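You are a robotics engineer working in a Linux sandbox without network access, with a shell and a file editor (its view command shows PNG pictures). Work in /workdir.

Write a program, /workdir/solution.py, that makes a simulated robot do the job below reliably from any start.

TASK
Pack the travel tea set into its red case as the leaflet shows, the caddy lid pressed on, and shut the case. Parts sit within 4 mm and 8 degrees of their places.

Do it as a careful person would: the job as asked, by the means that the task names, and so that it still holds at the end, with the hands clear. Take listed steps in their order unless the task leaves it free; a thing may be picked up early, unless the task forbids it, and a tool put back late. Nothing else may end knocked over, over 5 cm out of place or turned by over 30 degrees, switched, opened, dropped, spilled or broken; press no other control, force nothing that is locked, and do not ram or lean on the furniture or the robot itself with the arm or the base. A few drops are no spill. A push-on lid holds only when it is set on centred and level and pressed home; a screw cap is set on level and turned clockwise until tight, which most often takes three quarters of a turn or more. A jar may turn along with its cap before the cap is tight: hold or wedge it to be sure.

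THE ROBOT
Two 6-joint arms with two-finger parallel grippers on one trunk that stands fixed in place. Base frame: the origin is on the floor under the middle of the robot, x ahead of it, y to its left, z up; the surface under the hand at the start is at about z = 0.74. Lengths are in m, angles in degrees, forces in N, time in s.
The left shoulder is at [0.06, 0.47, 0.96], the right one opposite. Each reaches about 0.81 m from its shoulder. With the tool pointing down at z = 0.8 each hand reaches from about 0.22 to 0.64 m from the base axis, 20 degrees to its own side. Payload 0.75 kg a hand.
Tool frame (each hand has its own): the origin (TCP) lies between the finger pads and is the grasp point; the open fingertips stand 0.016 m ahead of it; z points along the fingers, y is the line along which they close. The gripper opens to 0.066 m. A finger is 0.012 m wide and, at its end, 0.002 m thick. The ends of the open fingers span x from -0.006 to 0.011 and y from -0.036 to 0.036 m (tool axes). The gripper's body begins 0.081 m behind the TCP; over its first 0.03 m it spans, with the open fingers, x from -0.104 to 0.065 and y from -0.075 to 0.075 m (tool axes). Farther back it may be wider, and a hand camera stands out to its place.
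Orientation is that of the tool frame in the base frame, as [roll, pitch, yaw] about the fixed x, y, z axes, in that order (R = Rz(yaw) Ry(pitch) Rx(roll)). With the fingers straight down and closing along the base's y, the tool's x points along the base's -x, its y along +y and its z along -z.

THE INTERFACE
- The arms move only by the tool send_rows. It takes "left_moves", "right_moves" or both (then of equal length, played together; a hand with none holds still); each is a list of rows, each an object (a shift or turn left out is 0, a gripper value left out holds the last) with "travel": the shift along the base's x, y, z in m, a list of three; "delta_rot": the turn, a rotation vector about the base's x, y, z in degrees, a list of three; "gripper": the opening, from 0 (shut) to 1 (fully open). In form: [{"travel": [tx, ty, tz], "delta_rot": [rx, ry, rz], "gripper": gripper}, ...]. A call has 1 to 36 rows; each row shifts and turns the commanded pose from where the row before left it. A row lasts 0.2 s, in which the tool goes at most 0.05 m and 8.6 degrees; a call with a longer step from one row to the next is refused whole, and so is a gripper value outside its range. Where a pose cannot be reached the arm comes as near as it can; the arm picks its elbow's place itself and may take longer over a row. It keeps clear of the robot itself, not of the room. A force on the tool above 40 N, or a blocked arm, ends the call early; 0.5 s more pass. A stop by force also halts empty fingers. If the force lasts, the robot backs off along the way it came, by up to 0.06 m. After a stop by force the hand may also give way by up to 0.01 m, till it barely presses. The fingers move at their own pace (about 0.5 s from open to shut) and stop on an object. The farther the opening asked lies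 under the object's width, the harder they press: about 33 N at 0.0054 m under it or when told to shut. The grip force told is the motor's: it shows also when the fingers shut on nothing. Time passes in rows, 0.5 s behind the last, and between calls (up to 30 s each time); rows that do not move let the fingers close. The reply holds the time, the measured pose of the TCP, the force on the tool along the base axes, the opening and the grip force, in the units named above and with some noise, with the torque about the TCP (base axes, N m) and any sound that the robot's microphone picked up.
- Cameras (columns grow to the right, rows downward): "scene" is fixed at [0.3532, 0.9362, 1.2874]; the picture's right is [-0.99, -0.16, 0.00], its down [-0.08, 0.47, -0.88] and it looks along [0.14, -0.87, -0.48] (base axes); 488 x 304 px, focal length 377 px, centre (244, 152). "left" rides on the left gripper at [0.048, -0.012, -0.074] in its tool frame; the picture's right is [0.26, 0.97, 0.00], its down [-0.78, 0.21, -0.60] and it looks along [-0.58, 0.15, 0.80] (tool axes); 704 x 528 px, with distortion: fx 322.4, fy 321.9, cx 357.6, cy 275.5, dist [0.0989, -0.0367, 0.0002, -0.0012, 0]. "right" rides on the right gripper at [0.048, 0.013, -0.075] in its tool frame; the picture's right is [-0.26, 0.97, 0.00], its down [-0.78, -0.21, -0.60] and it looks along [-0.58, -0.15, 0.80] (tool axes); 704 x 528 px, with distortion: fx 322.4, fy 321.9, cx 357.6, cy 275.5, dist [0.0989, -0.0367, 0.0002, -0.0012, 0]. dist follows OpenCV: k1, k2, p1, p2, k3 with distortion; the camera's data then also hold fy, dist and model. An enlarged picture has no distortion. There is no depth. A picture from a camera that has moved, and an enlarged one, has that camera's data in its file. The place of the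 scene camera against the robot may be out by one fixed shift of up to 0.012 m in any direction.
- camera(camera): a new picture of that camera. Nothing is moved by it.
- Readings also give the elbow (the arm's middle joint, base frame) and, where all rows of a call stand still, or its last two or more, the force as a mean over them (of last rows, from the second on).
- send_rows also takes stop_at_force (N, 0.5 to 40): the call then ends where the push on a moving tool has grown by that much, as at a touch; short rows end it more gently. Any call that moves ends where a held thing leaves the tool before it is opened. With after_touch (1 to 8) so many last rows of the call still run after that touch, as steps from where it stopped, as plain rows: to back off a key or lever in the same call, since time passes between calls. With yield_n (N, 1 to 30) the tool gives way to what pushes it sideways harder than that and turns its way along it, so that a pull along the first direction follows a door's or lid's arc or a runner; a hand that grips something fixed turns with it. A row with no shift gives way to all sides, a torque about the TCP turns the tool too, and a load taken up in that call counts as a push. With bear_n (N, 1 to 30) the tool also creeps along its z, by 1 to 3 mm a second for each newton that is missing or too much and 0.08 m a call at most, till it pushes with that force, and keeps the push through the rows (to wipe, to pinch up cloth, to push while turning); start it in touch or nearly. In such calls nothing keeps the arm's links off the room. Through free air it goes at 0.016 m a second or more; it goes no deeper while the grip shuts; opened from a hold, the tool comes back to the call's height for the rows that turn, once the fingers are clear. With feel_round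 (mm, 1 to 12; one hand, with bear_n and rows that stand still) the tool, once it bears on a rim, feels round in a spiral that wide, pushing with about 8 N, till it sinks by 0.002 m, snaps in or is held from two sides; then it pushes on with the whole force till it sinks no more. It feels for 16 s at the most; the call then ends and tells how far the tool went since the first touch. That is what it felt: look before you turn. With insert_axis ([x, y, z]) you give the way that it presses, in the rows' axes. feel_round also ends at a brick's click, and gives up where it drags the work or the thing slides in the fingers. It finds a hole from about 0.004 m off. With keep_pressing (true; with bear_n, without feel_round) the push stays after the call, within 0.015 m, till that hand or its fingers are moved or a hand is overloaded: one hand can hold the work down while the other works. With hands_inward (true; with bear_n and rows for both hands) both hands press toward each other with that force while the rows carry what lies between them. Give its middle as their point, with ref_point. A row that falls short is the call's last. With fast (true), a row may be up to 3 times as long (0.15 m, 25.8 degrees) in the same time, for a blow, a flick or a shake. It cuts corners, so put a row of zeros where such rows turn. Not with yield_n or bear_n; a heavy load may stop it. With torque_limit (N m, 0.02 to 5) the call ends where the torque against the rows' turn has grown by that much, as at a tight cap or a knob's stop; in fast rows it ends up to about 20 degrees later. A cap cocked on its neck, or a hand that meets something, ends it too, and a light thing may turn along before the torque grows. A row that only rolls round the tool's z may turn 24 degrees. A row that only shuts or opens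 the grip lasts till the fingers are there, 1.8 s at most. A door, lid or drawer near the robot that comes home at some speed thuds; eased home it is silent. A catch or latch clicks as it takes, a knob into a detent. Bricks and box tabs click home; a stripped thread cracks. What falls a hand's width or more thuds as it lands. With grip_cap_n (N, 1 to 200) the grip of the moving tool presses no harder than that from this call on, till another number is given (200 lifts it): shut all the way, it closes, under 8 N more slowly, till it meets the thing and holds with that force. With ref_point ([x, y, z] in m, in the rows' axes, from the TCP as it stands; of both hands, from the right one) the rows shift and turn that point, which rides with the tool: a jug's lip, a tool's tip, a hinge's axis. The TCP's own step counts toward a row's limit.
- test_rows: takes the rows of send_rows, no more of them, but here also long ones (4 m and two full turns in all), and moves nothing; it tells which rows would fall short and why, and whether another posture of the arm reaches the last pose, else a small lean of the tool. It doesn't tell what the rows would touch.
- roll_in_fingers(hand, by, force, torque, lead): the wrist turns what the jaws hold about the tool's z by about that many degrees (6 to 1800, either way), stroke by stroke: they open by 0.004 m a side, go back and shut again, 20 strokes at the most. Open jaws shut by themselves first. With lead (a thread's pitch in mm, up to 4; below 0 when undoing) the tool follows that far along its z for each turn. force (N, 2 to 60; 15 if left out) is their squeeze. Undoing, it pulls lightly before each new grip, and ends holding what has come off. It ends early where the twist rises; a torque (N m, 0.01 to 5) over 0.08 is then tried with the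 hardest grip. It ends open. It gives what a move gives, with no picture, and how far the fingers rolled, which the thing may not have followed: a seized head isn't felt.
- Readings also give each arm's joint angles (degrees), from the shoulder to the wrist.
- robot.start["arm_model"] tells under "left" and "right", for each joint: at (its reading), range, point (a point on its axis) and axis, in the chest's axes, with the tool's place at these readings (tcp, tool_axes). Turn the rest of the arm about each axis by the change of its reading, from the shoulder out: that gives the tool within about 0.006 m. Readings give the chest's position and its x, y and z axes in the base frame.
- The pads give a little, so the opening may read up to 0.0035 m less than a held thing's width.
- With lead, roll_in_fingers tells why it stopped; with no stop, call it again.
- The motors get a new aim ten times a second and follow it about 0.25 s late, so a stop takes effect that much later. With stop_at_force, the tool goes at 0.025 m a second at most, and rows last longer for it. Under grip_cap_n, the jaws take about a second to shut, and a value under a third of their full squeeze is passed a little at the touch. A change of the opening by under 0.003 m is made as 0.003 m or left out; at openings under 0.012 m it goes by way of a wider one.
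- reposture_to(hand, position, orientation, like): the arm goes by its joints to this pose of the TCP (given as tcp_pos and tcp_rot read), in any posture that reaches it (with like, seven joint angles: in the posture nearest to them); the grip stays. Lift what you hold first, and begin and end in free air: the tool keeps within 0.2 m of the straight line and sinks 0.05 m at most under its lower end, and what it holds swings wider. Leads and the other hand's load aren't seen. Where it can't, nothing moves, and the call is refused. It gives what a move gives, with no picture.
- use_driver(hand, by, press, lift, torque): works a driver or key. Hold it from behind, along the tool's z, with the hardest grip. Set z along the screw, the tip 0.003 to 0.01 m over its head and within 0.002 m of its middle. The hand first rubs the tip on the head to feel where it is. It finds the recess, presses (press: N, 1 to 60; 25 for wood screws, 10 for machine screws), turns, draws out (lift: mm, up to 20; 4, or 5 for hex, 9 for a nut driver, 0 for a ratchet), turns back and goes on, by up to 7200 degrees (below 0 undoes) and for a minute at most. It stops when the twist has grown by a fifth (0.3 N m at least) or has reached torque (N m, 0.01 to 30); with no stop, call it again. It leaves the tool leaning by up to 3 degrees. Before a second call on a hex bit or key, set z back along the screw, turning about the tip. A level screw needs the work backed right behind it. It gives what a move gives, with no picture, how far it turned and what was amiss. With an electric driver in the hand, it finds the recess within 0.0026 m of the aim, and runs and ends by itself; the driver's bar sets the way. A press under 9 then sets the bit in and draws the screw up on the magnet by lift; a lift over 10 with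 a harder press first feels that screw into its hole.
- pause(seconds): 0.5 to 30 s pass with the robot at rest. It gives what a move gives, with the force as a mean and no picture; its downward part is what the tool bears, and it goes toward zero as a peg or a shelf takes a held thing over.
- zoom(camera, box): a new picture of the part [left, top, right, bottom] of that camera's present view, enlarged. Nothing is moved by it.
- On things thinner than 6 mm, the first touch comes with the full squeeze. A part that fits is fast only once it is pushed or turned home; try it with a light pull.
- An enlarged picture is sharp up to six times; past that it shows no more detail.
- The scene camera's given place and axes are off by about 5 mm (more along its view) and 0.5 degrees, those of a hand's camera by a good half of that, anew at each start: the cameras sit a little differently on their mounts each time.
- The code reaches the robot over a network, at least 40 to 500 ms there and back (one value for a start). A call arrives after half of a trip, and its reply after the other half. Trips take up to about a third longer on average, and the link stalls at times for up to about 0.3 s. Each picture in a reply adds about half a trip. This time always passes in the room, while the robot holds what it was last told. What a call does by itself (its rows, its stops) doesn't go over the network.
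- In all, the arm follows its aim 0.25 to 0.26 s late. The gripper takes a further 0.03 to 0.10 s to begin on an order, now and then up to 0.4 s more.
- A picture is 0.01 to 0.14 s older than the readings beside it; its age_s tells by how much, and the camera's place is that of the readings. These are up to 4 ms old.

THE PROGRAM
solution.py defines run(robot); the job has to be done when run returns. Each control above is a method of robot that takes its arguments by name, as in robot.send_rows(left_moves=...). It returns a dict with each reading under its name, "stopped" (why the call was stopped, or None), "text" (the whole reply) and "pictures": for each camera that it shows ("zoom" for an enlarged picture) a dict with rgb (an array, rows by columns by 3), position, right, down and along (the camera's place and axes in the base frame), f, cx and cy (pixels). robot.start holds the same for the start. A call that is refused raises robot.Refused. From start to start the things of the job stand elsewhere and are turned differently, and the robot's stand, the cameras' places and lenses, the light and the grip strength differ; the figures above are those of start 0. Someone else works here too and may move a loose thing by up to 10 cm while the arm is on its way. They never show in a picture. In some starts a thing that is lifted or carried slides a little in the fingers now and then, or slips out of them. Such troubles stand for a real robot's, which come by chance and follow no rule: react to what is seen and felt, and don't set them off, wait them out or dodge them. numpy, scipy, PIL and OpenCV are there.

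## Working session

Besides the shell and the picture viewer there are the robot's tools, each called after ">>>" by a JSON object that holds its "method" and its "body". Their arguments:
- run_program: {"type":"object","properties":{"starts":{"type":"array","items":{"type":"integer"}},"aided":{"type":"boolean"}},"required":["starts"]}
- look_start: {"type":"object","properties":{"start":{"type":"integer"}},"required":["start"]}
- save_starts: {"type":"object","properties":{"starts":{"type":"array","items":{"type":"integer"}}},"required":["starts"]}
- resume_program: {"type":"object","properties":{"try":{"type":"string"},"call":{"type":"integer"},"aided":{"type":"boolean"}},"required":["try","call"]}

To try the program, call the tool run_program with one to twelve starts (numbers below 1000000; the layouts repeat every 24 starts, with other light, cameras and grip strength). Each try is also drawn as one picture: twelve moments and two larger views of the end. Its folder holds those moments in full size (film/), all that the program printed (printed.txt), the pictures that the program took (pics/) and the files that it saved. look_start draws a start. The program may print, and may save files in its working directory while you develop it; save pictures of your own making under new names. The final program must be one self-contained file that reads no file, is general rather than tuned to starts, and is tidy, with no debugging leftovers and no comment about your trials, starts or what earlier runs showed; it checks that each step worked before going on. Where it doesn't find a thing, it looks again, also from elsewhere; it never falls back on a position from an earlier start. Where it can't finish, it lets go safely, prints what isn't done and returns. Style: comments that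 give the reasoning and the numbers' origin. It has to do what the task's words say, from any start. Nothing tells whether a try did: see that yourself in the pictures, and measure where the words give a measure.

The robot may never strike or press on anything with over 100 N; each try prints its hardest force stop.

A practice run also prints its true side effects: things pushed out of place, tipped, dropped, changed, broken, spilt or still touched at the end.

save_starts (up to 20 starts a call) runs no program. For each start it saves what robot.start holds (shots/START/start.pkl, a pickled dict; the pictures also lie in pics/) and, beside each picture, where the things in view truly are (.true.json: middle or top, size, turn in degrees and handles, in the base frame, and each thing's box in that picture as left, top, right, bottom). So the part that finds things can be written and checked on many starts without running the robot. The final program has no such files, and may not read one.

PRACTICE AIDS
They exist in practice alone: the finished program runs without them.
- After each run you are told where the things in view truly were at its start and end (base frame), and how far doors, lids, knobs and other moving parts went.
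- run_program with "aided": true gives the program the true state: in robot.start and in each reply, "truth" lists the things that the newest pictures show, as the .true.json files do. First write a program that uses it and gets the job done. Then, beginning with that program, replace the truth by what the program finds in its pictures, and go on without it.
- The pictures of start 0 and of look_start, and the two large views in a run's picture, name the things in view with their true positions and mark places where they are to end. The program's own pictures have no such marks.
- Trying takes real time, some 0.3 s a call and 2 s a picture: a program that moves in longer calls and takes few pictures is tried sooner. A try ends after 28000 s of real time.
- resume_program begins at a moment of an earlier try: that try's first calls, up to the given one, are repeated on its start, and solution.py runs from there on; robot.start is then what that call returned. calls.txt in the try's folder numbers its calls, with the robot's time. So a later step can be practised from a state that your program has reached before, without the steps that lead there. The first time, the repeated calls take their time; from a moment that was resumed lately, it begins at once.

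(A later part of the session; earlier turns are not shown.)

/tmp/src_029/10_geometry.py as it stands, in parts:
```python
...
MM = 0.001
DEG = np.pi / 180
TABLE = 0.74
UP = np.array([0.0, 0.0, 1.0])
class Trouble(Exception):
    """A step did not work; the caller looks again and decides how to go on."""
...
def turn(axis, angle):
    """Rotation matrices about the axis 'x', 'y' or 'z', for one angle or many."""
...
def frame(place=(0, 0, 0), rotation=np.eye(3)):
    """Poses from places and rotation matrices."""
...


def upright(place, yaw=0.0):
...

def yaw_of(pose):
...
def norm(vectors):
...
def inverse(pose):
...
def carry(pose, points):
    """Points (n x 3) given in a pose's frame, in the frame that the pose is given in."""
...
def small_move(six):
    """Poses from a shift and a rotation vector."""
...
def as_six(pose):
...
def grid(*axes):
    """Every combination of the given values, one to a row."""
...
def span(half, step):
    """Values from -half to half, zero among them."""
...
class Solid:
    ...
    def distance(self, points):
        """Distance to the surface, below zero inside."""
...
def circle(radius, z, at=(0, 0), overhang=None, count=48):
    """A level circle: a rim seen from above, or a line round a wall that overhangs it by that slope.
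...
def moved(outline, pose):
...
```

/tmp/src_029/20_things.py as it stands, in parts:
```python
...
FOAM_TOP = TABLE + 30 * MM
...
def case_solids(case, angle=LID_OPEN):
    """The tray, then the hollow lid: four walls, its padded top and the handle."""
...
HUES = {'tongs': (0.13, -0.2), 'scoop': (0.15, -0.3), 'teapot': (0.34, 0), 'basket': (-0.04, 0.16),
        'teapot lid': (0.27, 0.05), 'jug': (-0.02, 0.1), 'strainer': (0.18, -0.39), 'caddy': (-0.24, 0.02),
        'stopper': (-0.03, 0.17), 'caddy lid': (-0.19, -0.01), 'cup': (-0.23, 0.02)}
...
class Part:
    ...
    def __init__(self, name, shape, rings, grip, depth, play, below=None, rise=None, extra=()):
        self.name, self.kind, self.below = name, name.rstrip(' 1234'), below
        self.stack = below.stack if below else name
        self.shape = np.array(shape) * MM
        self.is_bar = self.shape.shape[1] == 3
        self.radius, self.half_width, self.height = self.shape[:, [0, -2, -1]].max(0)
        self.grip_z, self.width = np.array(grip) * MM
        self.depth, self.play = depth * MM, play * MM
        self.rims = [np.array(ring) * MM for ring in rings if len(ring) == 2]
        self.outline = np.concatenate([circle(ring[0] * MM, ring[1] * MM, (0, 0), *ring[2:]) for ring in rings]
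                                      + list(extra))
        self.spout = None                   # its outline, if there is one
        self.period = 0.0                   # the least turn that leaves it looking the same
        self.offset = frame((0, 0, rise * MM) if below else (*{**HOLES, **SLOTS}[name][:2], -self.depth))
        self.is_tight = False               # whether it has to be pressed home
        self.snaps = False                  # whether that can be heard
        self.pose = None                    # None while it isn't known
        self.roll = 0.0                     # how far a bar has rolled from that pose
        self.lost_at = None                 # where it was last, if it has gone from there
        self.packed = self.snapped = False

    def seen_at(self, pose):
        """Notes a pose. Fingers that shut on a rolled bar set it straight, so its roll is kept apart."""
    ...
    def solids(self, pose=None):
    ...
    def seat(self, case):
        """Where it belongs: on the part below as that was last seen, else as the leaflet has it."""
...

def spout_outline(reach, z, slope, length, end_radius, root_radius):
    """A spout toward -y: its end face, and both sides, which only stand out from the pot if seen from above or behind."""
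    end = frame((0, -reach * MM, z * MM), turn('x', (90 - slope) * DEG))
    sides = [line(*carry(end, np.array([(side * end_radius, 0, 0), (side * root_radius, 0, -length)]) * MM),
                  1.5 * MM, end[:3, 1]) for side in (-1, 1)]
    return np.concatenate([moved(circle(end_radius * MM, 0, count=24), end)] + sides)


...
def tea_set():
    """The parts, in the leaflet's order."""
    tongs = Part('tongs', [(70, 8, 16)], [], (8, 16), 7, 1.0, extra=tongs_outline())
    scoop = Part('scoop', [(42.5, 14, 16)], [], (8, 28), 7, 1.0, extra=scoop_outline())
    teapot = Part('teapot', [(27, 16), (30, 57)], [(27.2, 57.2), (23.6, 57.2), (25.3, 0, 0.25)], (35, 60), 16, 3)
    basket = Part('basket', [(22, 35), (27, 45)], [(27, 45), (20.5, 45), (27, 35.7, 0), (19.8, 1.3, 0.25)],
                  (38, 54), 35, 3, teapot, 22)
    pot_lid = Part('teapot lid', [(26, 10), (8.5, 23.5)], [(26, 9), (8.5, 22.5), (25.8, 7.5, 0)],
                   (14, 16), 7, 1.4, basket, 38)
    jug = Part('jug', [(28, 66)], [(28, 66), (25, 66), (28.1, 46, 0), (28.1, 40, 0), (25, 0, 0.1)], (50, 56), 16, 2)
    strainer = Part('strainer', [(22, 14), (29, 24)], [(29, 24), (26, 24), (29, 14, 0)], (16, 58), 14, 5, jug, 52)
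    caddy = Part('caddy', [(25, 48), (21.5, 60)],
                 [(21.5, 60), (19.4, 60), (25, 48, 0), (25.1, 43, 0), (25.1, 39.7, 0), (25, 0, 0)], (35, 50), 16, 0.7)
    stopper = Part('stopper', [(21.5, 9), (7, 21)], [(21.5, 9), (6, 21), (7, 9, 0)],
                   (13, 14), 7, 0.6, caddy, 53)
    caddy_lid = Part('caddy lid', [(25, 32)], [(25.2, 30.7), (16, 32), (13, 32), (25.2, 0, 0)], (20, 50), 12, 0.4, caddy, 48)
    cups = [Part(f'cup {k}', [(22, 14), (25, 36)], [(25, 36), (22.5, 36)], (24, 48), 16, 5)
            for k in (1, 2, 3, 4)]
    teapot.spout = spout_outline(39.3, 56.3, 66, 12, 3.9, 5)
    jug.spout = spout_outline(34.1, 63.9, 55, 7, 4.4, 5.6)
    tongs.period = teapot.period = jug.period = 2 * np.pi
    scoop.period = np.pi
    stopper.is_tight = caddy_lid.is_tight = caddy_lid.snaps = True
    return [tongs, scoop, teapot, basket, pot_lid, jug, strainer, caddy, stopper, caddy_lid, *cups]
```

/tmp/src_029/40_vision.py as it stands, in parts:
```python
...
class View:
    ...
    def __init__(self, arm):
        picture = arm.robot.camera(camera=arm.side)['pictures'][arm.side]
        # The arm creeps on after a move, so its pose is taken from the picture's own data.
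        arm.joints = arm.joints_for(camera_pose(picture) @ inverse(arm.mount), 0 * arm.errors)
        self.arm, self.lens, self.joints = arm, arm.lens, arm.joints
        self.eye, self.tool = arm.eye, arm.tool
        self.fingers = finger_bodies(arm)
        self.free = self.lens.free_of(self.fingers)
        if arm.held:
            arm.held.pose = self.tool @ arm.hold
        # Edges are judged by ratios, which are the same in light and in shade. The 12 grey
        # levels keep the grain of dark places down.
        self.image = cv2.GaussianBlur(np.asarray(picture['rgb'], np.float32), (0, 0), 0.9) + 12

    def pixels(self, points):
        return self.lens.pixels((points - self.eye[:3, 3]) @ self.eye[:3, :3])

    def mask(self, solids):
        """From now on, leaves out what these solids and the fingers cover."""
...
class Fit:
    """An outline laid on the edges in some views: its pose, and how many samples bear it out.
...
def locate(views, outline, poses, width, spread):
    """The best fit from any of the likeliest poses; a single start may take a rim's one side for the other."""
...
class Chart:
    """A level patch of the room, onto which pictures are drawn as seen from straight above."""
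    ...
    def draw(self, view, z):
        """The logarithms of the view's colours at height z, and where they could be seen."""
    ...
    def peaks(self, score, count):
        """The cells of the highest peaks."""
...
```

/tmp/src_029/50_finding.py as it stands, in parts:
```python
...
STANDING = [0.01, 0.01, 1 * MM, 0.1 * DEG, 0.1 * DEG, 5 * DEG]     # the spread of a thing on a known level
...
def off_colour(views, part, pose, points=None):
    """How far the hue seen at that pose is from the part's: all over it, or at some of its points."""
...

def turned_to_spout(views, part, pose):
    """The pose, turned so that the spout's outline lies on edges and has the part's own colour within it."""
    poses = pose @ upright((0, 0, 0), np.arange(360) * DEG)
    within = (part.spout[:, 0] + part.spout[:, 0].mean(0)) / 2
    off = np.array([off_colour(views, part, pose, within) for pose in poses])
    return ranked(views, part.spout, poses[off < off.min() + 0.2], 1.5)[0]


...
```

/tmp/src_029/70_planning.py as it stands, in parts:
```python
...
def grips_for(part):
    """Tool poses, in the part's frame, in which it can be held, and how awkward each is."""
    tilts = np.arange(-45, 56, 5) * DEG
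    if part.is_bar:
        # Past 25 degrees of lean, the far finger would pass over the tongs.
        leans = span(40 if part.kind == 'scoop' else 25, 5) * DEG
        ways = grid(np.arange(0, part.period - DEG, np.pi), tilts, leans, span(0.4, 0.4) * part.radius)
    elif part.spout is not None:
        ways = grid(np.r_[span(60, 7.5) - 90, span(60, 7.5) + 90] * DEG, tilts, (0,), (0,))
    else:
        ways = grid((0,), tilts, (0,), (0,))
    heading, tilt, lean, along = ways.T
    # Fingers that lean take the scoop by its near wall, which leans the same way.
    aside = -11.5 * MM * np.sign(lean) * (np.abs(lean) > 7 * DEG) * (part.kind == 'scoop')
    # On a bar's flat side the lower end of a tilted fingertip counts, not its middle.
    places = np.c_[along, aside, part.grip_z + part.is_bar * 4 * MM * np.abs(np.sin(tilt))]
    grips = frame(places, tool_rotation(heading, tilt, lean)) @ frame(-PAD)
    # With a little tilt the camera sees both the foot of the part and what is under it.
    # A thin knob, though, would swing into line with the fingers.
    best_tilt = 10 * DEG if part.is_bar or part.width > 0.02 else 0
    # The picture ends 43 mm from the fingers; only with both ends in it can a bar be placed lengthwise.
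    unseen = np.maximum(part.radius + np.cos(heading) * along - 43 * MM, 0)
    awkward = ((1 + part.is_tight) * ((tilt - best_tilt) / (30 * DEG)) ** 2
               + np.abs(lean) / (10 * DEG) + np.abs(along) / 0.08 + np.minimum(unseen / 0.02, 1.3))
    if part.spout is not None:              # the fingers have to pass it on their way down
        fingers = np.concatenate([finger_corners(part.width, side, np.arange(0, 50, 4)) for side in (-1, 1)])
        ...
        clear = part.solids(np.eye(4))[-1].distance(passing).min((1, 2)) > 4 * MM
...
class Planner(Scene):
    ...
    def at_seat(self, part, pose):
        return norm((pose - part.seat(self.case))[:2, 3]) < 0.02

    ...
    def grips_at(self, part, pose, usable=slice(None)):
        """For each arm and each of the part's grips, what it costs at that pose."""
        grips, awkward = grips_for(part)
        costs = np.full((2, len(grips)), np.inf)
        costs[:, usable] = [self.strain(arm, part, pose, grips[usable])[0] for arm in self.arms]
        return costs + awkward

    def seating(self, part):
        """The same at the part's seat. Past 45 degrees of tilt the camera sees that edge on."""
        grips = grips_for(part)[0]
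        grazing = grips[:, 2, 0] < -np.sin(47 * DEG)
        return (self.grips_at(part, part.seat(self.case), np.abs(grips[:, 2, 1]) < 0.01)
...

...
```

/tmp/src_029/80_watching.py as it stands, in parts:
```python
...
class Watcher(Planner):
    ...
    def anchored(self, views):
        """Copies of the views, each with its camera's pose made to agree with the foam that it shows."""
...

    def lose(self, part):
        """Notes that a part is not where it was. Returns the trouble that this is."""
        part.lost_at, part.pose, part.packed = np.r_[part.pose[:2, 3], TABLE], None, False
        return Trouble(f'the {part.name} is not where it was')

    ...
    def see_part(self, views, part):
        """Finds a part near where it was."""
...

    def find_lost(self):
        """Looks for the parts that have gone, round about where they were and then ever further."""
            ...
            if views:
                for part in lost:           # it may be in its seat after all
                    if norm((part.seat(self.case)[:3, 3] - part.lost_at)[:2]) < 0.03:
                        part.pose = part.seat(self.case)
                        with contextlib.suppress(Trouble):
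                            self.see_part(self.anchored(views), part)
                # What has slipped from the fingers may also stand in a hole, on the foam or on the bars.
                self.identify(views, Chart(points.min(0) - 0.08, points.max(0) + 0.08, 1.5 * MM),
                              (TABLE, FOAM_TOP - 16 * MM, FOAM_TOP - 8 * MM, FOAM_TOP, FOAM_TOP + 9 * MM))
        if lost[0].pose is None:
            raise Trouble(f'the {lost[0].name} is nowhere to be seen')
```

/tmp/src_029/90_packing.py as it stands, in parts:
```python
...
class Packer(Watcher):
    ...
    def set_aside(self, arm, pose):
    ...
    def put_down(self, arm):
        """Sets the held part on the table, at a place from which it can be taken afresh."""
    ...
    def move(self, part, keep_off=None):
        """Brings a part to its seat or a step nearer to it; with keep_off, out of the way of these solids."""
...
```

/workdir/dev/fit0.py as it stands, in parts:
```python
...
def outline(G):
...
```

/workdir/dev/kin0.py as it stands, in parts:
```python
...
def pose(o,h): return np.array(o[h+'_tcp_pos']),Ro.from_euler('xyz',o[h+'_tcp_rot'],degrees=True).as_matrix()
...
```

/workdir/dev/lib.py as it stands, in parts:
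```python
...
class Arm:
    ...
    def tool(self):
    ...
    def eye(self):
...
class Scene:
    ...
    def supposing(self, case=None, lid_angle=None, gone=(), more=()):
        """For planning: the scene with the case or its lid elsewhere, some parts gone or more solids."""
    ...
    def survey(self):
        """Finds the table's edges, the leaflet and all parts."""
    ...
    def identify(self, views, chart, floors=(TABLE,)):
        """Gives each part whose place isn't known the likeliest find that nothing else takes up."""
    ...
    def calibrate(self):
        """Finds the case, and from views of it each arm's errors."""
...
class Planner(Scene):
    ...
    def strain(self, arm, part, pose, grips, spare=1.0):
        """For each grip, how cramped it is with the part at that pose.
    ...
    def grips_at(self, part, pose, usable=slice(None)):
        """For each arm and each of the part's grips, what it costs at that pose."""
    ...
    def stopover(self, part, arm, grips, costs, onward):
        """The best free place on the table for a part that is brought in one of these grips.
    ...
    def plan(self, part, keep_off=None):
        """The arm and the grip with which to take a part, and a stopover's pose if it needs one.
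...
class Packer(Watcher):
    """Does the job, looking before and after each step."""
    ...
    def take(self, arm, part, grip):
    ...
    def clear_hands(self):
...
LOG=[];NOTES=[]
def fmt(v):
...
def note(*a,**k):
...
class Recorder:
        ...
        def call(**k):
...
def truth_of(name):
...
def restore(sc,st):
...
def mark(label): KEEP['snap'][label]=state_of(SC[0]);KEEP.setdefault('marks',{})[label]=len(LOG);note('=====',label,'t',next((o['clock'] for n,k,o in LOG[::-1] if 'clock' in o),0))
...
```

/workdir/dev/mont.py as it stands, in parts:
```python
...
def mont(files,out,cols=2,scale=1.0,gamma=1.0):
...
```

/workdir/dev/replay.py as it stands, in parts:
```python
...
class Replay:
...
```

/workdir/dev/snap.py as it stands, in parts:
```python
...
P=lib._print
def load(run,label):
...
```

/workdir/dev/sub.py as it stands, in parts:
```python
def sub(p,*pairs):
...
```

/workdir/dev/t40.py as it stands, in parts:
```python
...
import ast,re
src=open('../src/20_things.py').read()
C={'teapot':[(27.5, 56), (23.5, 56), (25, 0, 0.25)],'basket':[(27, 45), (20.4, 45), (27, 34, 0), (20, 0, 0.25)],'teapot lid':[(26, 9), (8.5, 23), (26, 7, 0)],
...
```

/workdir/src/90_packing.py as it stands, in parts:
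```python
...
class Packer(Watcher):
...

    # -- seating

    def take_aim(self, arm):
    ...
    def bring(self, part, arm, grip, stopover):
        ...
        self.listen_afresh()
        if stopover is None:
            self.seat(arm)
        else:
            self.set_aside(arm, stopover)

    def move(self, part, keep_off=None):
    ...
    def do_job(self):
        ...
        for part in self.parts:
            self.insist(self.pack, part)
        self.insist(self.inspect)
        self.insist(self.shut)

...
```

View /workdir/dev/m.png

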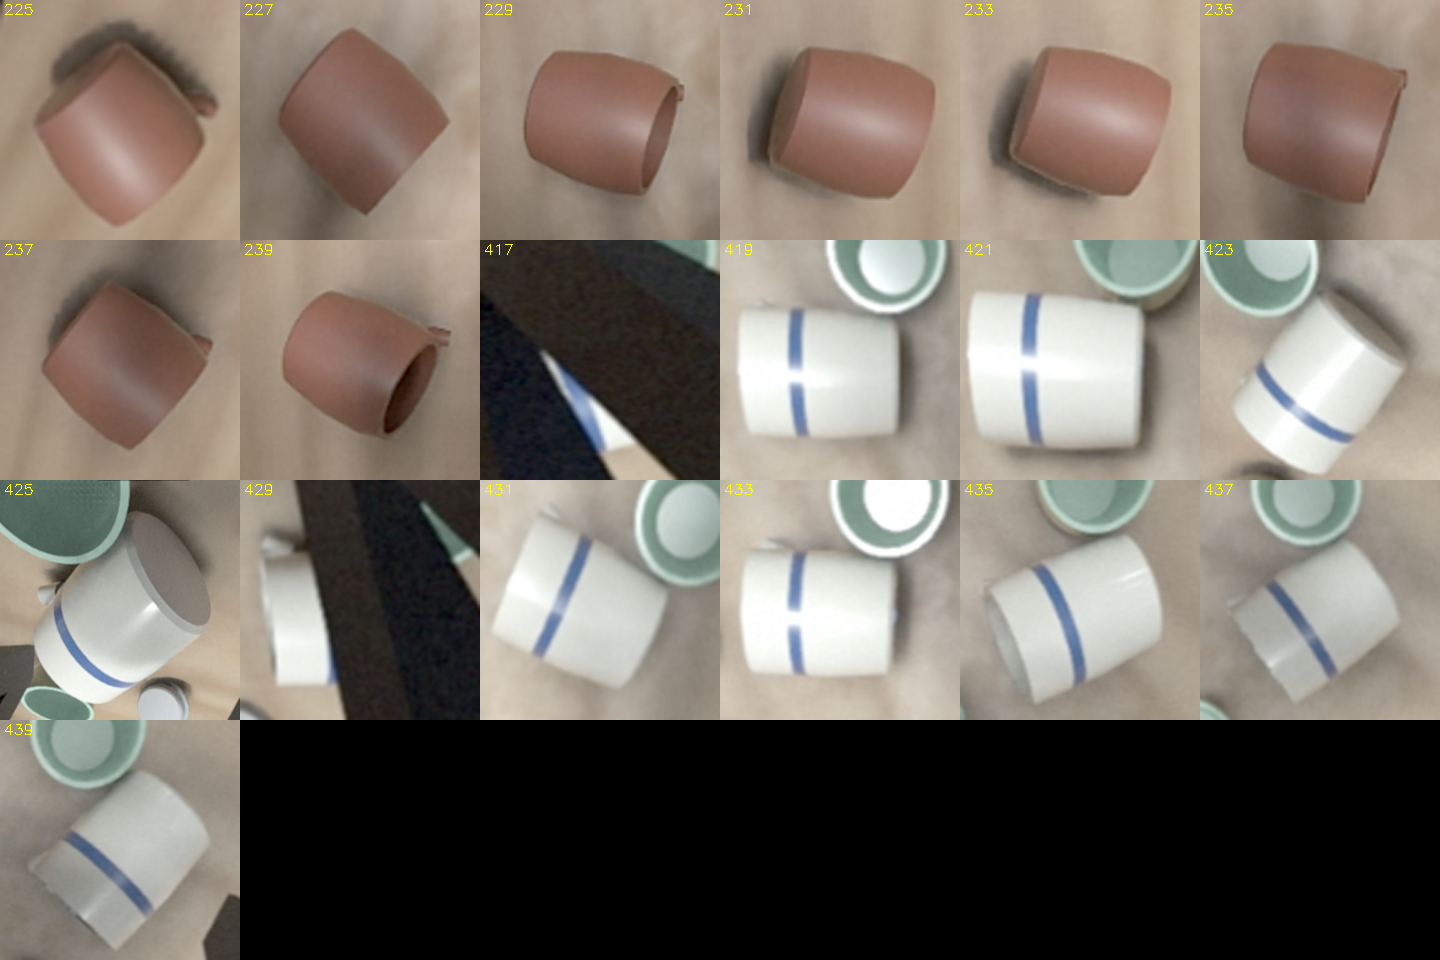

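```bash
cd /workdir/dev && sed -n '/def peaks/,/^$/p' ../src/40_vision.py; sed -n 56,62p ../src/10_geometry.py; python3 - <<'E'
from sub import *
sub('20_things.py','''        self.packed = self.snapped = False
''','''        self.packed = self.snapped = False
        self.standing, self.toppled = self, None        # the same part upright, and on its side if it can lie so
''','''def spout_outline(''','''class Toppled(Part):
    """A round part on its side, its top toward +x. It rests on the edge of its foot, and its axis slopes up."""

    def __init__(self, part, foot_radius, slope):
        vars(self).update(vars(part))
        # The standing part's frame in this one. A spout rolls to the underside.
        self.rest = (frame((-part.height / 2, 0, 0), turn('y', np.pi / 2 - slope))
                     @ upright((-foot_radius, 0, 0), np.pi / 2))
        ends = [circle(*part.rims[0], overhang=0), circle(foot_radius, 0) * [[1], [1], [-1]]]
        ends += [circle(foot_radius, 0, overhang=slope)] * int(part.outline[:, 0, 2].min() > 2 * MM)
        self.outline = moved(np.concatenate([part.outline] + ends), self.rest)
        self.radius = self.half_width = np.hypot(part.radius, part.height / 2)
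        self.height = self.outline[:, 0, 2].max()
        self.shape = np.array([(self.radius, self.height)])
        self.grip_x, _, self.grip_z = carry(self.rest, part.grip_z * UP[None])[0] - MM * UP
        self.spout, self.period, self.is_tight = None, 2 * np.pi, False


def spout_outline(''','''    return [tongs, scoop, teapot''','''    for part, foot_radius, slope in [(teapot, 25.3, 10), (basket, 19.8, 12), (jug, 25, 5), (caddy, 25, 0),
                                     (caddy_lid, 25.2, 0)] + [(cup, 19, 12) for cup in cups]:
        part.toppled = Toppled(part, foot_radius * MM, slope * DEG)
    return [tongs, scoop, teapot''')
sub('50_finding.py','''def turned_to_spout(''','''def search_toppled(views, part, chart, floor, taken):
    """Fits of a toppled part on that floor, wherever most views show its hue and none of the solids is."""
    votes, count = 0, 0.5
    for view in views:
        colours, seen = chart.draw(view, floor + part.grip_z)
        colours -= view.arm.white
        votes += seen * np.exp(-(norm(colours[..., ::2] - colours[..., 1:2] - HUES[part.kind]) / 0.12) ** 2)
        count += seen
    places = np.dstack([chart.places, np.full(votes.shape, floor + 0.01)])
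    free = np.all([solid.distance(places) > 0 for solid in taken], 0)
    scores = cv2.GaussianBlur(free * votes / count, (0, 0), 0.015 / chart.cell)
    moves = small_move(grid(*[span(9, 3) * MM] * 2, (0,), (0,), (0,), np.arange(0, 360, 7.5) * DEG))
    return [locate(views, part.outline, upright((*chart.places[i, j], floor)) @ moves, 3, STANDING)
            for i, j in chart.peaks(scores, 3) if scores[i, j] > 0.2]


def turned_to_spout(''')
sub('70_planning.py','''    else:
        ways = grid((0,), tilts, (0,), (0,))
''','''    elif isinstance(part, Toppled):
        ways = grid((0, np.pi), tilts, (0,), (part.grip_x,))
    else:
        ways = grid((0,), tilts, (0,), (0,))
''','''    unseen = np.maximum(part.radius''','''    unseen = part.is_bar * np.maximum(part.radius''',
'''        return norm((pose - part.seat(self.case))[:2, 3]) < 0.02''','''        return part is part.standing and norm((pose - part.seat(self.case))[:2, 3]) < 0.02''',
'''        grips = grips_for(part)[0]
        grazing''','''        grips, awkward = grips_for(part)
        if isinstance(part, Toppled):       # it is only to be stood up, which takes a grip that the standing part has too
            tilt = np.arctan2(*-(inverse(part.rest) @ grips)[:, 2, :3:2].T)
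            return np.tile(np.where(np.abs(tilt - 5 * DEG) < 51 * DEG, awkward + tilt ** 2, np.inf), (2, 1))
        grazing''')
sub('80_watching.py','''        part.lost_at, part.pose, part.packed = np.r_[part.pose[:2, 3], TABLE], None, False
''','''        place, part = np.r_[part.pose[:2, 3], TABLE], self.exchange(part, part.standing)
        part.lost_at, part.pose, part.packed = place, None, False
''','''    def lose(self''','''    def exchange(self, part, other):
        """From now on knows a part in its other form, standing or toppled."""
        self.parts[self.parts.index(part)] = other
        return other

    def lose(self''','''    def find_lost(self):''','''    def see_toppled(self, views, part, chart):
        """Finds a part that lies on its side, if it does."""
        fits = [fit for floor in (TABLE, FOAM_TOP)
                for fit in search_toppled(views, part.toppled, chart, floor, self.solids(['lost']))]
        fit = max(fits, key=lambda fit: fit.hits * fit.share, default=None)
        if fit: note('toppled', part.name, fit.hits, fit.share, fit.pose[:3, 3] / MM, yaw_of(fit.pose) / DEG)  #DEV
        if fit and fit.hits > 100 and fit.share > 0.55:
            self.exchange(part, part.toppled).seen_at(fit.pose)

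    def find_lost(self):''','''                for part in lost:           # it may be in its seat after all
                    if norm((part.seat(self.case)[:3, 3] - part.lost_at)[:2]) < 0.03:
                        part.pose = part.seat(self.case)
                        with contextlib.suppress(Trouble):
                            self.see_part(self.anchored(views), part)
                # What has slipped from the fingers may also stand in a hole, on the foam or on the bars.
                self.identify(views, Chart(points.min(0) - 0.08, points.max(0) + 0.08, 1.5 * MM),
                              (TABLE, FOAM_TOP - 16 * MM, FOAM_TOP - 8 * MM, FOAM_TOP, FOAM_TOP + 9 * MM))
        if lost[0].pose is None:
            raise Trouble(f'the {lost[0].name} is nowhere to be seen')''','''                chart = Chart(points.min(0) - 0.08, points.max(0) + 0.08, 1.5 * MM)
                for part in lost:           # it may be in its seat after all, or have fallen over
                    if norm((part.seat(self.case)[:3, 3] - part.lost_at)[:2]) < 0.03:
                        part.pose = part.seat(self.case)
                        with contextlib.suppress(Trouble):
                            self.see_part(self.anchored(views), part)
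                    if part.pose is None and part.toppled:
                        self.see_toppled(views, part, chart)
                # What has slipped from the fingers may also stand in a hole, on the foam or on the bars.
                self.identify(views, chart, (TABLE, FOAM_TOP - 16 * MM, FOAM_TOP - 8 * MM, FOAM_TOP, FOAM_TOP + 9 * MM))
        for part in self.parts:
            if part.pose is None:
                raise Trouble(f'the {part.name} is nowhere to be seen')''')
sub('90_packing.py','''    # -- seating
''','''    def stand_up(self, arm):
        """Sets the toppled part in the fingers on its foot, and looks which way round it then stands."""
        arm.hold = arm.hold @ arm.held.rest
        part = arm.held = self.exchange(arm.held, arm.held.standing)
        part.seen_at(arm.tool @ arm.hold)
        self.put_down(arm)
        self.lose(part)
        self.find_lost()

    # -- seating
''','''        if stopover is None:
            self.seat(arm)
        else:
            self.set_aside(arm, stopover)
''','''        if stopover is not None:
            self.set_aside(arm, stopover)
        elif isinstance(part, Toppled):
            self.stand_up(arm)
        else:
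            self.seat(arm)
''','''            if arm.held:
                self.put_down(arm)

    def insist''','''            if arm.held:
                self.put_down(arm)
        for _ in range(6):
            toppled = [part for part in self.parts if isinstance(part, Toppled)]
            if not toppled:
                return
            self.move(toppled[0])
        raise Trouble(f'the {toppled[0].name} does not come to stand')

    def insist''','''self.insist(self.pack, part)
        self.insist(self.inspect)''','''self.insist(self.pack, part.standing)
        self.insist(self.inspect)''')
E
python3 build.py; cat > t88.py <<'E'
# t88.py RUN call... : replay of the toppled search with the three views before each call
from snap import *
lib.ECHO=True
R=Replay(sys.argv[1]);sc=R.scene;sc.__class__=Packer;orig=list(sc.parts)
for c in map(int,sys.argv[2:]):
    ii=[i for i in R.calls if i<c][-3:];sc.parts[:]=orig;restore(sc,R.keep['snap'][ii[-1]]);V=[R.view(i).mask(case_solids(sc.case)[1:]) for i in ii]
    m=np.mean([v.eye[:3,3]+.3*v.eye[:3,:3]@(0,-.28,.96) for v in V],0);t=time.time()
    for p in orig:
        if p.pose is None and p.toppled:
            sc.see_toppled(V,p,Chart(m-.22,m+.22,1.5*MM));q=p.toppled
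            if q in sc.parts:
                f=Fit(V,q.outline,q.pose,[.01]*3+[.001,.1,.1]);P('   free',f.hits,round(f.share,2),np.round(as_six(inverse(q.pose)@f.pose)/([MM]*3+[DEG]*3),1),round(off_colour(V,q,q.pose),2),round(time.time()-t,1))
E
python3 t88.py 030_start36 232 238 244 250; python3 t88.py 030_start35 424 436 442
```

```text
    def peaks(self, score, count):
        """The cells of the highest peaks."""
        tops = np.where(score == cv2.dilate(score, np.ones((15, 15))), score, -1)
        return list(zip(*np.unravel_index(np.argsort(-tops, None)[:count], score.shape)))

def yaw_of(pose):
    return np.arctan2(pose[..., 1, 0], pose[..., 0, 0])


def tilt_of(pose):
    return np.arccos(np.clip(pose[2, 2], -1, 1))

2522 lines
[0] toppled teapot 251 0.77 [391.34,-361.69,739.83] -24.51 
   free 247 0.76 [-0.2  0.  -0.  -0.   0.2 -0. ] 0.03 0.7
[0] toppled teapot 167 0.61 [391.43,-361.8,739.37] -25.62 
   free 151 0.58 [-1.1  0.5 -0.8 -0.   1.8  0. ] 0.04 0.9
[0] toppled teapot 179 0.64 [392.03,-360.98,739.86] -25.14 
   free 186 0.67 [-0.5  0.  -0.1 -0.   0.7  0.5] 0.01 0.9
[0] toppled teapot 125 0.43 [379.24,-317.96,768.96] -18.94 
[0] toppled jug 303 0.81 [393.39,193.12,739.12] -26.71 
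   free 296 0.79 [ 0.5  0.1 -0.1 -0.  -0.6 -0.3] 0.03 2.0
[0] toppled jug 176 0.37 [420.35,177.82,740.71] 152.28 
[0] toppled jug 176 0.41 [369.19,203.69,739.27] -27.01 
```

```bash
cd /workdir/dev && cat > t89.py <<'E'
# hue peaks and the share at the true pose
from snap import *
from mont import mont
ims=[]
for run,k,true,cs in(('030_start36',2,upright((.3914,-.3617,.74),-25*DEG),(232,238,244,250,256)),('030_start35',5,upright((.3934,.1931,.739),-26.7*DEG),(424,430,436,442,448))):
    R=Replay(run);sc=R.scene
    for c in cs:
        ii=[i for i in R.calls if i<c][-3:];restore(sc,R.keep['snap'][ii[-1]]);V=[R.view(i).mask(case_solids(sc.case)[1:]) for i in ii];q=sc.parts[k].toppled
        ch=Chart(true[:2,3]-.12,true[:2,3]+.12,1.5*MM);pk=ch.peaks;S=[]
        ch.peaks=lambda s,n:(S.append(s),pk(s,n))[1]
        F=search_toppled(V,q,ch,TABLE,sc.solids(['lost',sc.parts[k]]));f=Fit(V,q.outline,true,STANDING)
        P(run,c,'true',f.hits,round(f.share,2),[(fmt((ch.places[i,j]-true[:2,3])/MM),round(float(S[0][i,j]),2)) for i,j in pk(S[0],2)],[(f.hits,round(f.share,2),round(norm((f.pose-true)[:3,3])/MM)) for f in F])
        ims.append(cv2.cvtColor(np.uint8(S[0]*255),cv2.COLOR_GRAY2BGR))
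mont(ims,'m.png',5)
E
python3 t89.py
```

```text
030_start36 232 true 248 0.76 [('[-12.,3.]', 0.5), ('[-120.,-106.5]', 0.03)] [(249, 0.76, 0)]
030_start36 238 true 161 0.59 [('[-10.5,3.]', 0.48), ('[33.,-120.]', 0.03)] [(168, 0.62, 1)]
030_start36 244 true 188 0.67 [('[-13.5,7.5]', 0.52), ('[-67.5,60.]', 0.06)] [(151, 0.54, 1)]
030_start36 250 true 242 0.83 [('[-3.,15.]', 0.51), ('[18.,-34.5]', 0.46)] [(242, 0.83, 1), (174, 0.59, 27), (118, 0.29, 161)]
030_start36 256 true 209 0.67 [('[-7.5,9.]', 0.5), ('[-67.5,118.5]', 0.07)] [(222, 0.72, 1)]
030_start35 424 true 292 0.78 [('[-12.,7.5]', 0.69), ('[73.5,49.5]', 0.48)] [(297, 0.79, 0), (96, 0.19, 86), (139, 0.3, 108)]
030_start35 430 true 206 0.57 [('[-1.5,3.]', 0.67), ('[73.5,45.]', 0.43)] [(225, 0.61, 1), (103, 0.23, 94), (55, 0.25, 110)]
030_start35 436 true 305 0.69 [('[-18.,9.]', 0.69), ('[15.,-16.5]', 0.63)] [(171, 0.37, 17), (175, 0.36, 31), (112, 0.2, 77)]
030_start35 442 true 335 0.84 [('[-16.5,9.]', 0.7), ('[76.5,43.5]', 0.49)] [(173, 0.4, 26), (115, 0.23, 74), (106, 0.24, 187)]
030_start35 448 true 207 0.8 [('[-16.5,7.5]', 0.64), ('[78.,48.]', 0.46)] [(111, 0.33, 6), (76, 0.22, 86), (42, 0.09, 117)]
```

```bash
cd /workdir/dev && python3 - <<'E'
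from sub import *
sub('50_finding.py','''    moves = small_move(grid(*[span(9, 3) * MM] * 2,''','''    moves = small_move(grid(*[span(24, 3) * MM] * 2,''','for i, j in chart.peaks(scores, 3) if scores[i, j] > 0.2]','for i, j in chart.peaks(scores, 2) if scores[i, j] > 0.2]')
E
python3 build.py; python3 t89.py | sed 's/\[(.\[.*)\] \[(/[(/'; cat > x13.py <<'E'
def topple(sc,part):
    grips,awk=grips_for(part);tilt=np.arctan2(-grips[:,2,0],-grips[:,2,2]);tw=part.toppled
    costs=sc.grips_at(part,part.pose,np.abs(tilt)>39*DEG)
    if not np.isfinite(costs.min()):return False
    a,k=np.unravel_index(costs.argmin(),costs.shape);arm=sc.arms[a]
    tg=grips_for(tw)[0];tt=np.arctan2(*-(inverse(tw.rest)@tg)[:,2,:3:2].T);g=tg[np.abs(tt-tilt[k]).argmin()]
    rng=np.random.default_rng(len(LOG))
    for n in range(3000):
        pose=upright((*(part.pose[:2,3]+rng.uniform(-1,1,2)*(.08+n/1e4)),TABLE),rng.uniform(-np.pi,np.pi));p=pose[:3,3]+.02*UP
        if min(s.distance(p) for s in sc.solids([part]))<.05 or sc.table.distance(p)>-.08:continue
        with sc.supposing(gone=[part]):
            if sc.strain(arm,tw,pose,g[None])[0][0]<2:break
    else:return False
    sc.take(arm,part,sc.strain(arm,part,part.pose,grips[k:k+1])[1][0]@grips[k])
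    arm.held=sc.exchange(part,tw);arm.hold=inverse(g);tw.pose=arm.tool@arm.hold
    try:sc.set_aside(arm,pose);sc.lose(tw)
    except Trouble as t:note('XX topple trouble',str(t))
    return True
def run(robot):
    sc=Packer(robot);sc.calibrate();sc.survey()
    for k in np.random.default_rng(int(sc.case[0,3]*1e4)).permutation([2,3,5,7,9,10]):
        part=sc.parts[k].standing;mark('topple '+part.name)
        try:
            if not topple(sc,part):note('XX skipped',part.name);continue
        except Trouble as t:note('XX could not topple',str(t))
        note('XX lying',part.name,*[str((t['centre'],t.get('tilt'))) for t in truth_of(part.kind) if t.get('tilt')]);mark('right '+part.name)
        sc.unsure=True
        try:sc.insist(sc.listen_afresh)
        except Trouble as t:note('XX FAILED',part.name);break
        note('XX done',part.name,part.pose[:3,3],*[str((t['centre'],t.get('tilt'))) for t in truth_of(part.kind) if norm(t['centre']-part.pose[:3,3])<.06])
    sc.clear_hands()
E
python3 build.py x13.py; cat > t90.py <<'E'
# dry planning for toppled parts at random headings
from snap import *
for run in sys.argv[1:]:
    sc=load(run,'place_case');out=[]
    for k in (2,3,5,7,9,10):
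        part=sc.parts[k];tw=sc.exchange(part,part.toppled);s=part.name+':'
        for yaw in (0,90,180,270):
            tw.pose=upright(part.pose[:3,3],yaw*DEG)
            try:
                arm,g,via=sc.plan(tw);s+=' %s%s%.1f'%(arm.side[0],'>'*(via is not None),sc.noted['cost'])
                if via is None:
                    sc.exchange(tw,part);c=sc.stopover(part,arm,(inverse(tw.rest)@g)[None],np.zeros(1),np.zeros((2,len(grips_for(part)[0]))))[0];sc.exchange(part,tw);s+='/%.1f'%c
            except Trouble:s+=' X'
        sc.exchange(tw,part);out.append(s)
    P(run,' | '.join(out))
E
time timeout 400 python3 -u t90.py 030_start36
```

```text
2522 lines
030_start36 232 true 248 0.76 [(249, 0.76, 0)]
030_start36 238 true 161 0.59 [(168, 0.62, 1)]
030_start36 244 true 188 0.67 [(195, 0.7, 1)]
030_start36 250 true 242 0.83 [(128, 0.31, 26), (145, 0.38, 19)]
030_start36 256 true 209 0.67 [(222, 0.72, 1)]
030_start35 424 true 292 0.78 [(295, 0.78, 1), (130, 0.3, 64)]
030_start35 430 true 206 0.57 [(225, 0.61, 1), (101, 0.22, 90)]
030_start35 436 true 305 0.69 [(314, 0.71, 2), (312, 0.71, 2)]
030_start35 442 true 335 0.84 [(324, 0.81, 1), (141, 0.27, 64)]
030_start35 448 true 207 0.8 [(201, 0.81, 3), (92, 0.21, 65)]
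2553 lines
030_start36 teapot: r2.3/0.9 r1.7/0.5 r>4.4 r1.7/0.5 | basket: l2.7/0.8 l1.7/0.5 l>4.4 l1.7/0.5 | jug: l2.9/1.0 l2.4/0.6 l>5.2 l2.3/0.5 | caddy: l>5.2 l2.4/0.6 l2.4/0.6 l>5.2 | caddy lid: r3.3/0.8 r2.4/0.5 r>5.2 r>5.4 | cup 1: r2.3/1.0 r1.6/0.6 r>4.4 r1.6/0.6
real	1m20.963s
user	1m20.888s
sys	0m0.229s
```

```bash
cd /workdir/dev && python3 - <<'E'
from sub import *
sub('50_finding.py','''(0,), (0,), (0,), np.arange(0, 360, 7.5) * DEG))
    return [locate(views, part.outline, upright((*chart.places[i, j], floor)) @ moves, 3, STANDING)
            for i, j in chart.peaks(scores, 2) if scores[i, j] > 0.2]''','''(0,), (0,), (0,), np.arange(0, 60, 7.5) * DEG))
    return [locate(views, part.outline, upright((*chart.places[i, j], floor), yaw) @ moves, 3, STANDING)
            for i, j in chart.peaks(scores, 2) if scores[i, j] > 0.2 for yaw in np.arange(0, 360, 60) * DEG]''')
E
python3 build.py x13.py; sed -i 's/for f in F\])/for f in sorted(F,key=lambda f:-f.hits*f.share)[:3]])/' t89.py; time python3 t89.py | sed 's/\[(.\[.*)\] \[(/[(/'
```

```text
2553 lines
030_start36 232 true 248 0.76 [(251, 0.77, 0), (149, 0.43, 11), (116, 0.32, 9)]
030_start36 238 true 161 0.59 [(160, 0.59, 1), (143, 0.43, 17), (116, 0.38, 5)]
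030_start36 244 true 188 0.67 [(195, 0.7, 1), (100, 0.48, 4), (91, 0.43, 7)]
030_start36 250 true 242 0.83 [(235, 0.81, 1), (205, 0.49, 13), (172, 0.58, 27)]
030_start36 256 true 209 0.67 [(218, 0.7, 1), (156, 0.46, 8), (148, 0.43, 6)]
030_start35 424 true 292 0.78 [(297, 0.79, 0), (201, 0.36, 9), (181, 0.39, 15)]
030_start35 430 true 206 0.57 [(230, 0.63, 1), (107, 0.28, 5), (91, 0.24, 10)]
030_start35 436 true 305 0.69 [(309, 0.7, 2), (306, 0.7, 2), (210, 0.43, 37)]
030_start35 442 true 335 0.84 [(325, 0.81, 1), (141, 0.33, 19), (138, 0.32, 6)]
030_start35 448 true 207 0.8 [(201, 0.79, 1), (117, 0.35, 11), (111, 0.36, 9)]
real	0m33.362s
user	0m32.547s
sys	0m2.025s
```

>>> {"method": "run_program", "body": {"starts": [36,42,46,28], "aided": true}}

```text
start 36: the program ran to its end; ended at 1044 s after 535 calls; force stops 0; side effects: none; picture: runs/031_start36/film.png
truly, at the start (base frame, m): tea case middle [0.383, -0.067, 0.756], turned -90.0 degrees; clay teapot middle [0.318, -0.365, 0.769], turned 175.0 degrees; infuser basket middle [0.522, 0.446, 0.762], turned 148.0 degrees; teapot lid middle [0.305, -0.275, 0.752], turned -19.0 degrees; porcelain jug middle [0.298, 0.368, 0.774], turned 131.0 degrees; brass strainer middle [0.534, -0.373, 0.752], turned 35.0 degrees; small tea caddy middle [0.479, 0.173, 0.77], turned 114.0 degrees; caddy stopper middle [0.443, 0.327, 0.75], turned -149.0 degrees; small tea cup middle [0.296, 0.161, 0.758], turned 17.0 degrees; small tea cup middle [0.334, 0.241, 0.758], turned -112.0 degrees; small tea cup middle [0.646, -0.239, 0.758], turned -39.0 degrees; small tea cup middle [0.5, -0.505, 0.758], turned -28.0 degrees; bamboo tongs middle [0.6, 0.211, 0.748], turned 93.0 degrees; bamboo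 scoop middle [0.362, -0.48, 0.748], turned 54.0 degrees; caddy lid middle [0.326, -0.575, 0.756], turned 35.0 degrees; tea case lid middle [0.576, -0.068, 0.874], turned to 102.0 degrees (shut 0.0, open 102.0)
truly, at the end (base frame, m): tea case middle [0.383, -0.067, 0.756], turned -90.0 degrees; clay teapot middle [0.427, -0.316, 0.769], turned -4.0 degrees; infuser basket middle [0.518, 0.267, 0.762], turned 13.0 degrees; teapot lid middle [0.305, -0.275, 0.752], turned -19.0 degrees; porcelain jug middle [0.329, 0.371, 0.774], turned 177.0 degrees; brass strainer middle [0.534, -0.373, 0.752], turned 35.0 degrees; small tea caddy middle [0.397, 0.158, 0.77], turned -34.0 degrees; caddy stopper middle [0.443, 0.326, 0.75], turned -148.0 degrees; small tea cup middle [0.296, 0.161, 0.758], turned 17.0 degrees; small tea cup middle [0.334, 0.241, 0.758], turned -112.0 degrees; small tea cup middle [0.606, -0.266, 0.758], turned 140.0 degrees; small tea cup middle [0.5, -0.505, 0.758], turned -28.0 degrees; bamboo tongs middle [0.6, 0.211, 0.748], turned 93.0 degrees; bamboo scoop middle [0.362, -0.48, 0.748], turned 54.0 degrees; caddy lid middle [0.403, -0.55, 0.765], turned 163.0 degrees
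truly, parts that move: tea case lid turns from 0 (shut) to 102 (open) degrees: 102 at the start, 102 to 102 on the way, 102 at the end

start 42: the program ran to its end; ended at 1045 s after 567 calls; force stops 0; side effects: none; picture: runs/031_start42/film.png
truly, at the start (base frame, m): tea case middle [0.478, 0.0, 0.756], turned -97.0 degrees; clay teapot middle [0.32, -0.269, 0.769], turned 27.0 degrees; infuser basket middle [0.632, 0.248, 0.762], turned -21.0 degrees; teapot lid middle [0.4, -0.499, 0.752], turned -39.0 degrees; porcelain jug middle [0.37, 0.253, 0.774], turned -127.0 degrees; brass strainer middle [0.726, -0.321, 0.752], turned 128.0 degrees; small tea caddy middle [0.35, 0.361, 0.77], turned -102.0 degrees; caddy stopper middle [0.386, 0.493, 0.75], turned -123.0 degrees; small tea cup middle [0.465, 0.271, 0.758], turned -79.0 degrees; small tea cup middle [0.551, 0.26, 0.758], turned -178.0 degrees; small tea cup middle [0.485, -0.255, 0.758], turned -109.0 degrees; small tea cup middle [0.678, -0.228, 0.758], turned 142.0 degrees; bamboo tongs middle [0.607, 0.384, 0.748], turned 131.0 degrees; bamboo scoop middle [0.488, -0.365, 0.748], turned -22.0 degrees; caddy lid middle [0.395, -0.367, 0.756], turned -72.0 degrees; tea case lid middle [0.67, -0.022, 0.874], turned to 102.0 degrees (shut 0.0, open 102.0)
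truly, at the end (base frame, m): tea case middle [0.478, 0.0, 0.756], turned -97.0 degrees; clay teapot middle [0.326, 0.125, 0.769], turned 16.0 degrees; infuser basket middle [0.494, 0.462, 0.762], turned 134.0 degrees; teapot lid middle [0.4, -0.499, 0.752], turned -39.0 degrees; porcelain jug middle [0.374, 0.296, 0.774], turned -171.0 degrees; brass strainer middle [0.726, -0.321, 0.752], turned 128.0 degrees; small tea caddy middle [0.506, 0.358, 0.77], turned -116.0 degrees; caddy stopper middle [0.386, 0.493, 0.75], turned -123.0 degrees; small tea cup middle [0.439, 0.258, 0.758], turned 136.0 degrees; small tea cup middle [0.551, 0.26, 0.758], turned -178.0 degrees; small tea cup middle [0.485, -0.255, 0.758], turned -109.0 degrees; bamboo tongs middle [0.607, 0.384, 0.748], turned 131.0 degrees; bamboo scoop middle [0.488, -0.365, 0.748], turned -22.0 degrees; caddy lid middle [0.397, -0.226, 0.756], turned -169.0 degrees
truly, parts that move: tea case lid turns from 0 (shut) to 102 (open) degrees: 102 at the start, 102 to 102 on the way, 102 at the end

start 46: the program ran to its end; ended at 719 s after 346 calls; force stops 1, the hardest at 40 N; side effects: none; picture: runs/031_start46/film.png
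truly, at the start (base frame, m): tea case middle [0.419, -0.021, 0.756], turned -81.0 degrees; clay teapot middle [0.443, -0.365, 0.769], turned -28.0 degrees; infuser basket middle [0.566, 0.221, 0.762], turned -60.0 degrees; teapot lid middle [0.68, -0.235, 0.752], turned -131.0 degrees; porcelain jug middle [0.459, 0.281, 0.774], turned 54.0 degrees; brass strainer middle [0.546, -0.336, 0.752], turned 95.0 degrees; small tea caddy middle [0.335, 0.28, 0.77], turned 159.0 degrees; caddy stopper middle [0.57, 0.462, 0.75], turned -88.0 degrees; small tea cup middle [0.473, 0.508, 0.758], turned 41.0 degrees; small tea cup middle [0.36, 0.397, 0.758], turned 1.0 degrees; small tea cup middle [0.324, -0.254, 0.758], turned -98.0 degrees; small tea cup middle [0.333, -0.331, 0.758], turned -108.0 degrees; bamboo tongs middle [0.494, 0.353, 0.748], turned 178.0 degrees; caddy lid middle [0.336, -0.466, 0.756], turned -71.0 degrees; tea case lid middle [0.61, 0.009, 0.874], turned to 102.0 degrees (shut 0.0, open 102.0); leaflet middle [0.777, 0.325, 0.873], turned -97.0 degrees
truly, at the end (base frame, m): tea case middle [0.419, -0.021, 0.756], turned -81.0 degrees; clay teapot middle [0.461, -0.283, 0.769], turned 153.0 degrees; infuser basket middle [0.572, 0.251, 0.762], turned -56.0 degrees; porcelain jug middle [0.409, 0.274, 0.774], turned 56.0 degrees; brass strainer middle [0.546, -0.336, 0.752], turned 95.0 degrees; small tea caddy middle [0.335, 0.28, 0.77], turned 159.0 degrees; caddy stopper middle [0.57, 0.462, 0.75], turned -88.0 degrees; small tea cup middle [0.473, 0.508, 0.758], turned 41.0 degrees; small tea cup middle [0.378, 0.415, 0.758], turned 134.0 degrees; small tea cup middle [0.324, -0.254, 0.758], turned -98.0 degrees; small tea cup middle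 [0.333, -0.331, 0.758], turned -108.0 degrees; bamboo tongs middle [0.494, 0.353, 0.748], turned 178.0 degrees; bamboo scoop middle [0.627, -0.403, 0.748], turned 2.0 degrees; caddy lid middle [0.371, -0.447, 0.765], turned 92.0 degrees
truly, parts that move: tea case lid turns from 0 (shut) to 102 (open) degrees: 102 at the start, 102 to 102 on the way, 102 at the end

start 28: the program ran to its end; ended at 1341 s after 585 calls; force stops 0; side effects: tea caddy lid on the floor; picture: runs/031_start28/film.png
truly, at the start (base frame, m): tea case middle [0.41, -0.06, 0.756], turned -90.0 degrees; clay teapot middle [0.435, -0.472, 0.769], turned -164.0 degrees; infuser basket middle [0.527, 0.176, 0.762], turned 121.0 degrees; teapot lid middle [0.581, -0.265, 0.752], turned 152.0 degrees; porcelain jug middle [0.263, 0.16, 0.774], turned 84.0 degrees; brass strainer middle [0.341, -0.269, 0.752], turned 79.0 degrees; small tea caddy middle [0.346, 0.151, 0.77], turned 91.0 degrees; caddy stopper middle [0.44, 0.141, 0.75], turned 148.0 degrees; small tea cup middle [0.315, 0.362, 0.758], turned -157.0 degrees; small tea cup middle [0.36, 0.246, 0.758], turned 20.0 degrees; small tea cup middle [0.423, -0.309, 0.758], turned -15.0 degrees; small tea cup middle [0.325, -0.462, 0.758], turned 95.0 degrees; bamboo tongs middle [0.448, 0.31, 0.748], turned -102.0 degrees; bamboo scoop middle [0.552, -0.426, 0.748], turned 40.0 degrees; caddy lid middle [0.292, -0.383, 0.756], turned -122.0 degrees; tea case lid middle [0.603, -0.06, 0.874], turned to 102.0 degrees (shut 0.0, open 102.0)
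truly, at the end (base frame, m): tea case middle [0.41, -0.06, 0.756], turned -90.0 degrees; clay teapot middle [0.42, -0.526, 0.769], turned -35.0 degrees; infuser basket middle [0.53, 0.199, 0.762], turned -8.0 degrees; porcelain jug middle [0.328, -0.371, 0.774], turned -71.0 degrees; brass strainer middle [0.341, -0.269, 0.752], turned 79.0 degrees; small tea caddy middle [0.53, 0.283, 0.765], turned 21.0 degrees; caddy stopper middle [0.44, 0.141, 0.75], turned 148.0 degrees; small tea cup middle [0.33, 0.326, 0.758], turned 33.0 degrees; small tea cup middle [0.36, 0.246, 0.758], turned 20.0 degrees; small tea cup middle [0.423, -0.309, 0.758], turned -15.0 degrees; small tea cup middle [0.325, -0.462, 0.758], turned 95.0 degrees; bamboo tongs middle [0.448, 0.31, 0.748], turned -102.0 degrees; bamboo scoop middle [0.552, -0.426, 0.748], turned 40.0 degrees; caddy lid middle [0.062, -0.621, 0.016], turned -73.0 degrees
truly, parts that move: tea case lid turns from 0 (shut) to 102 (open) degrees: 102 at the start, 102 to 102 on the way, 102 at the end
```

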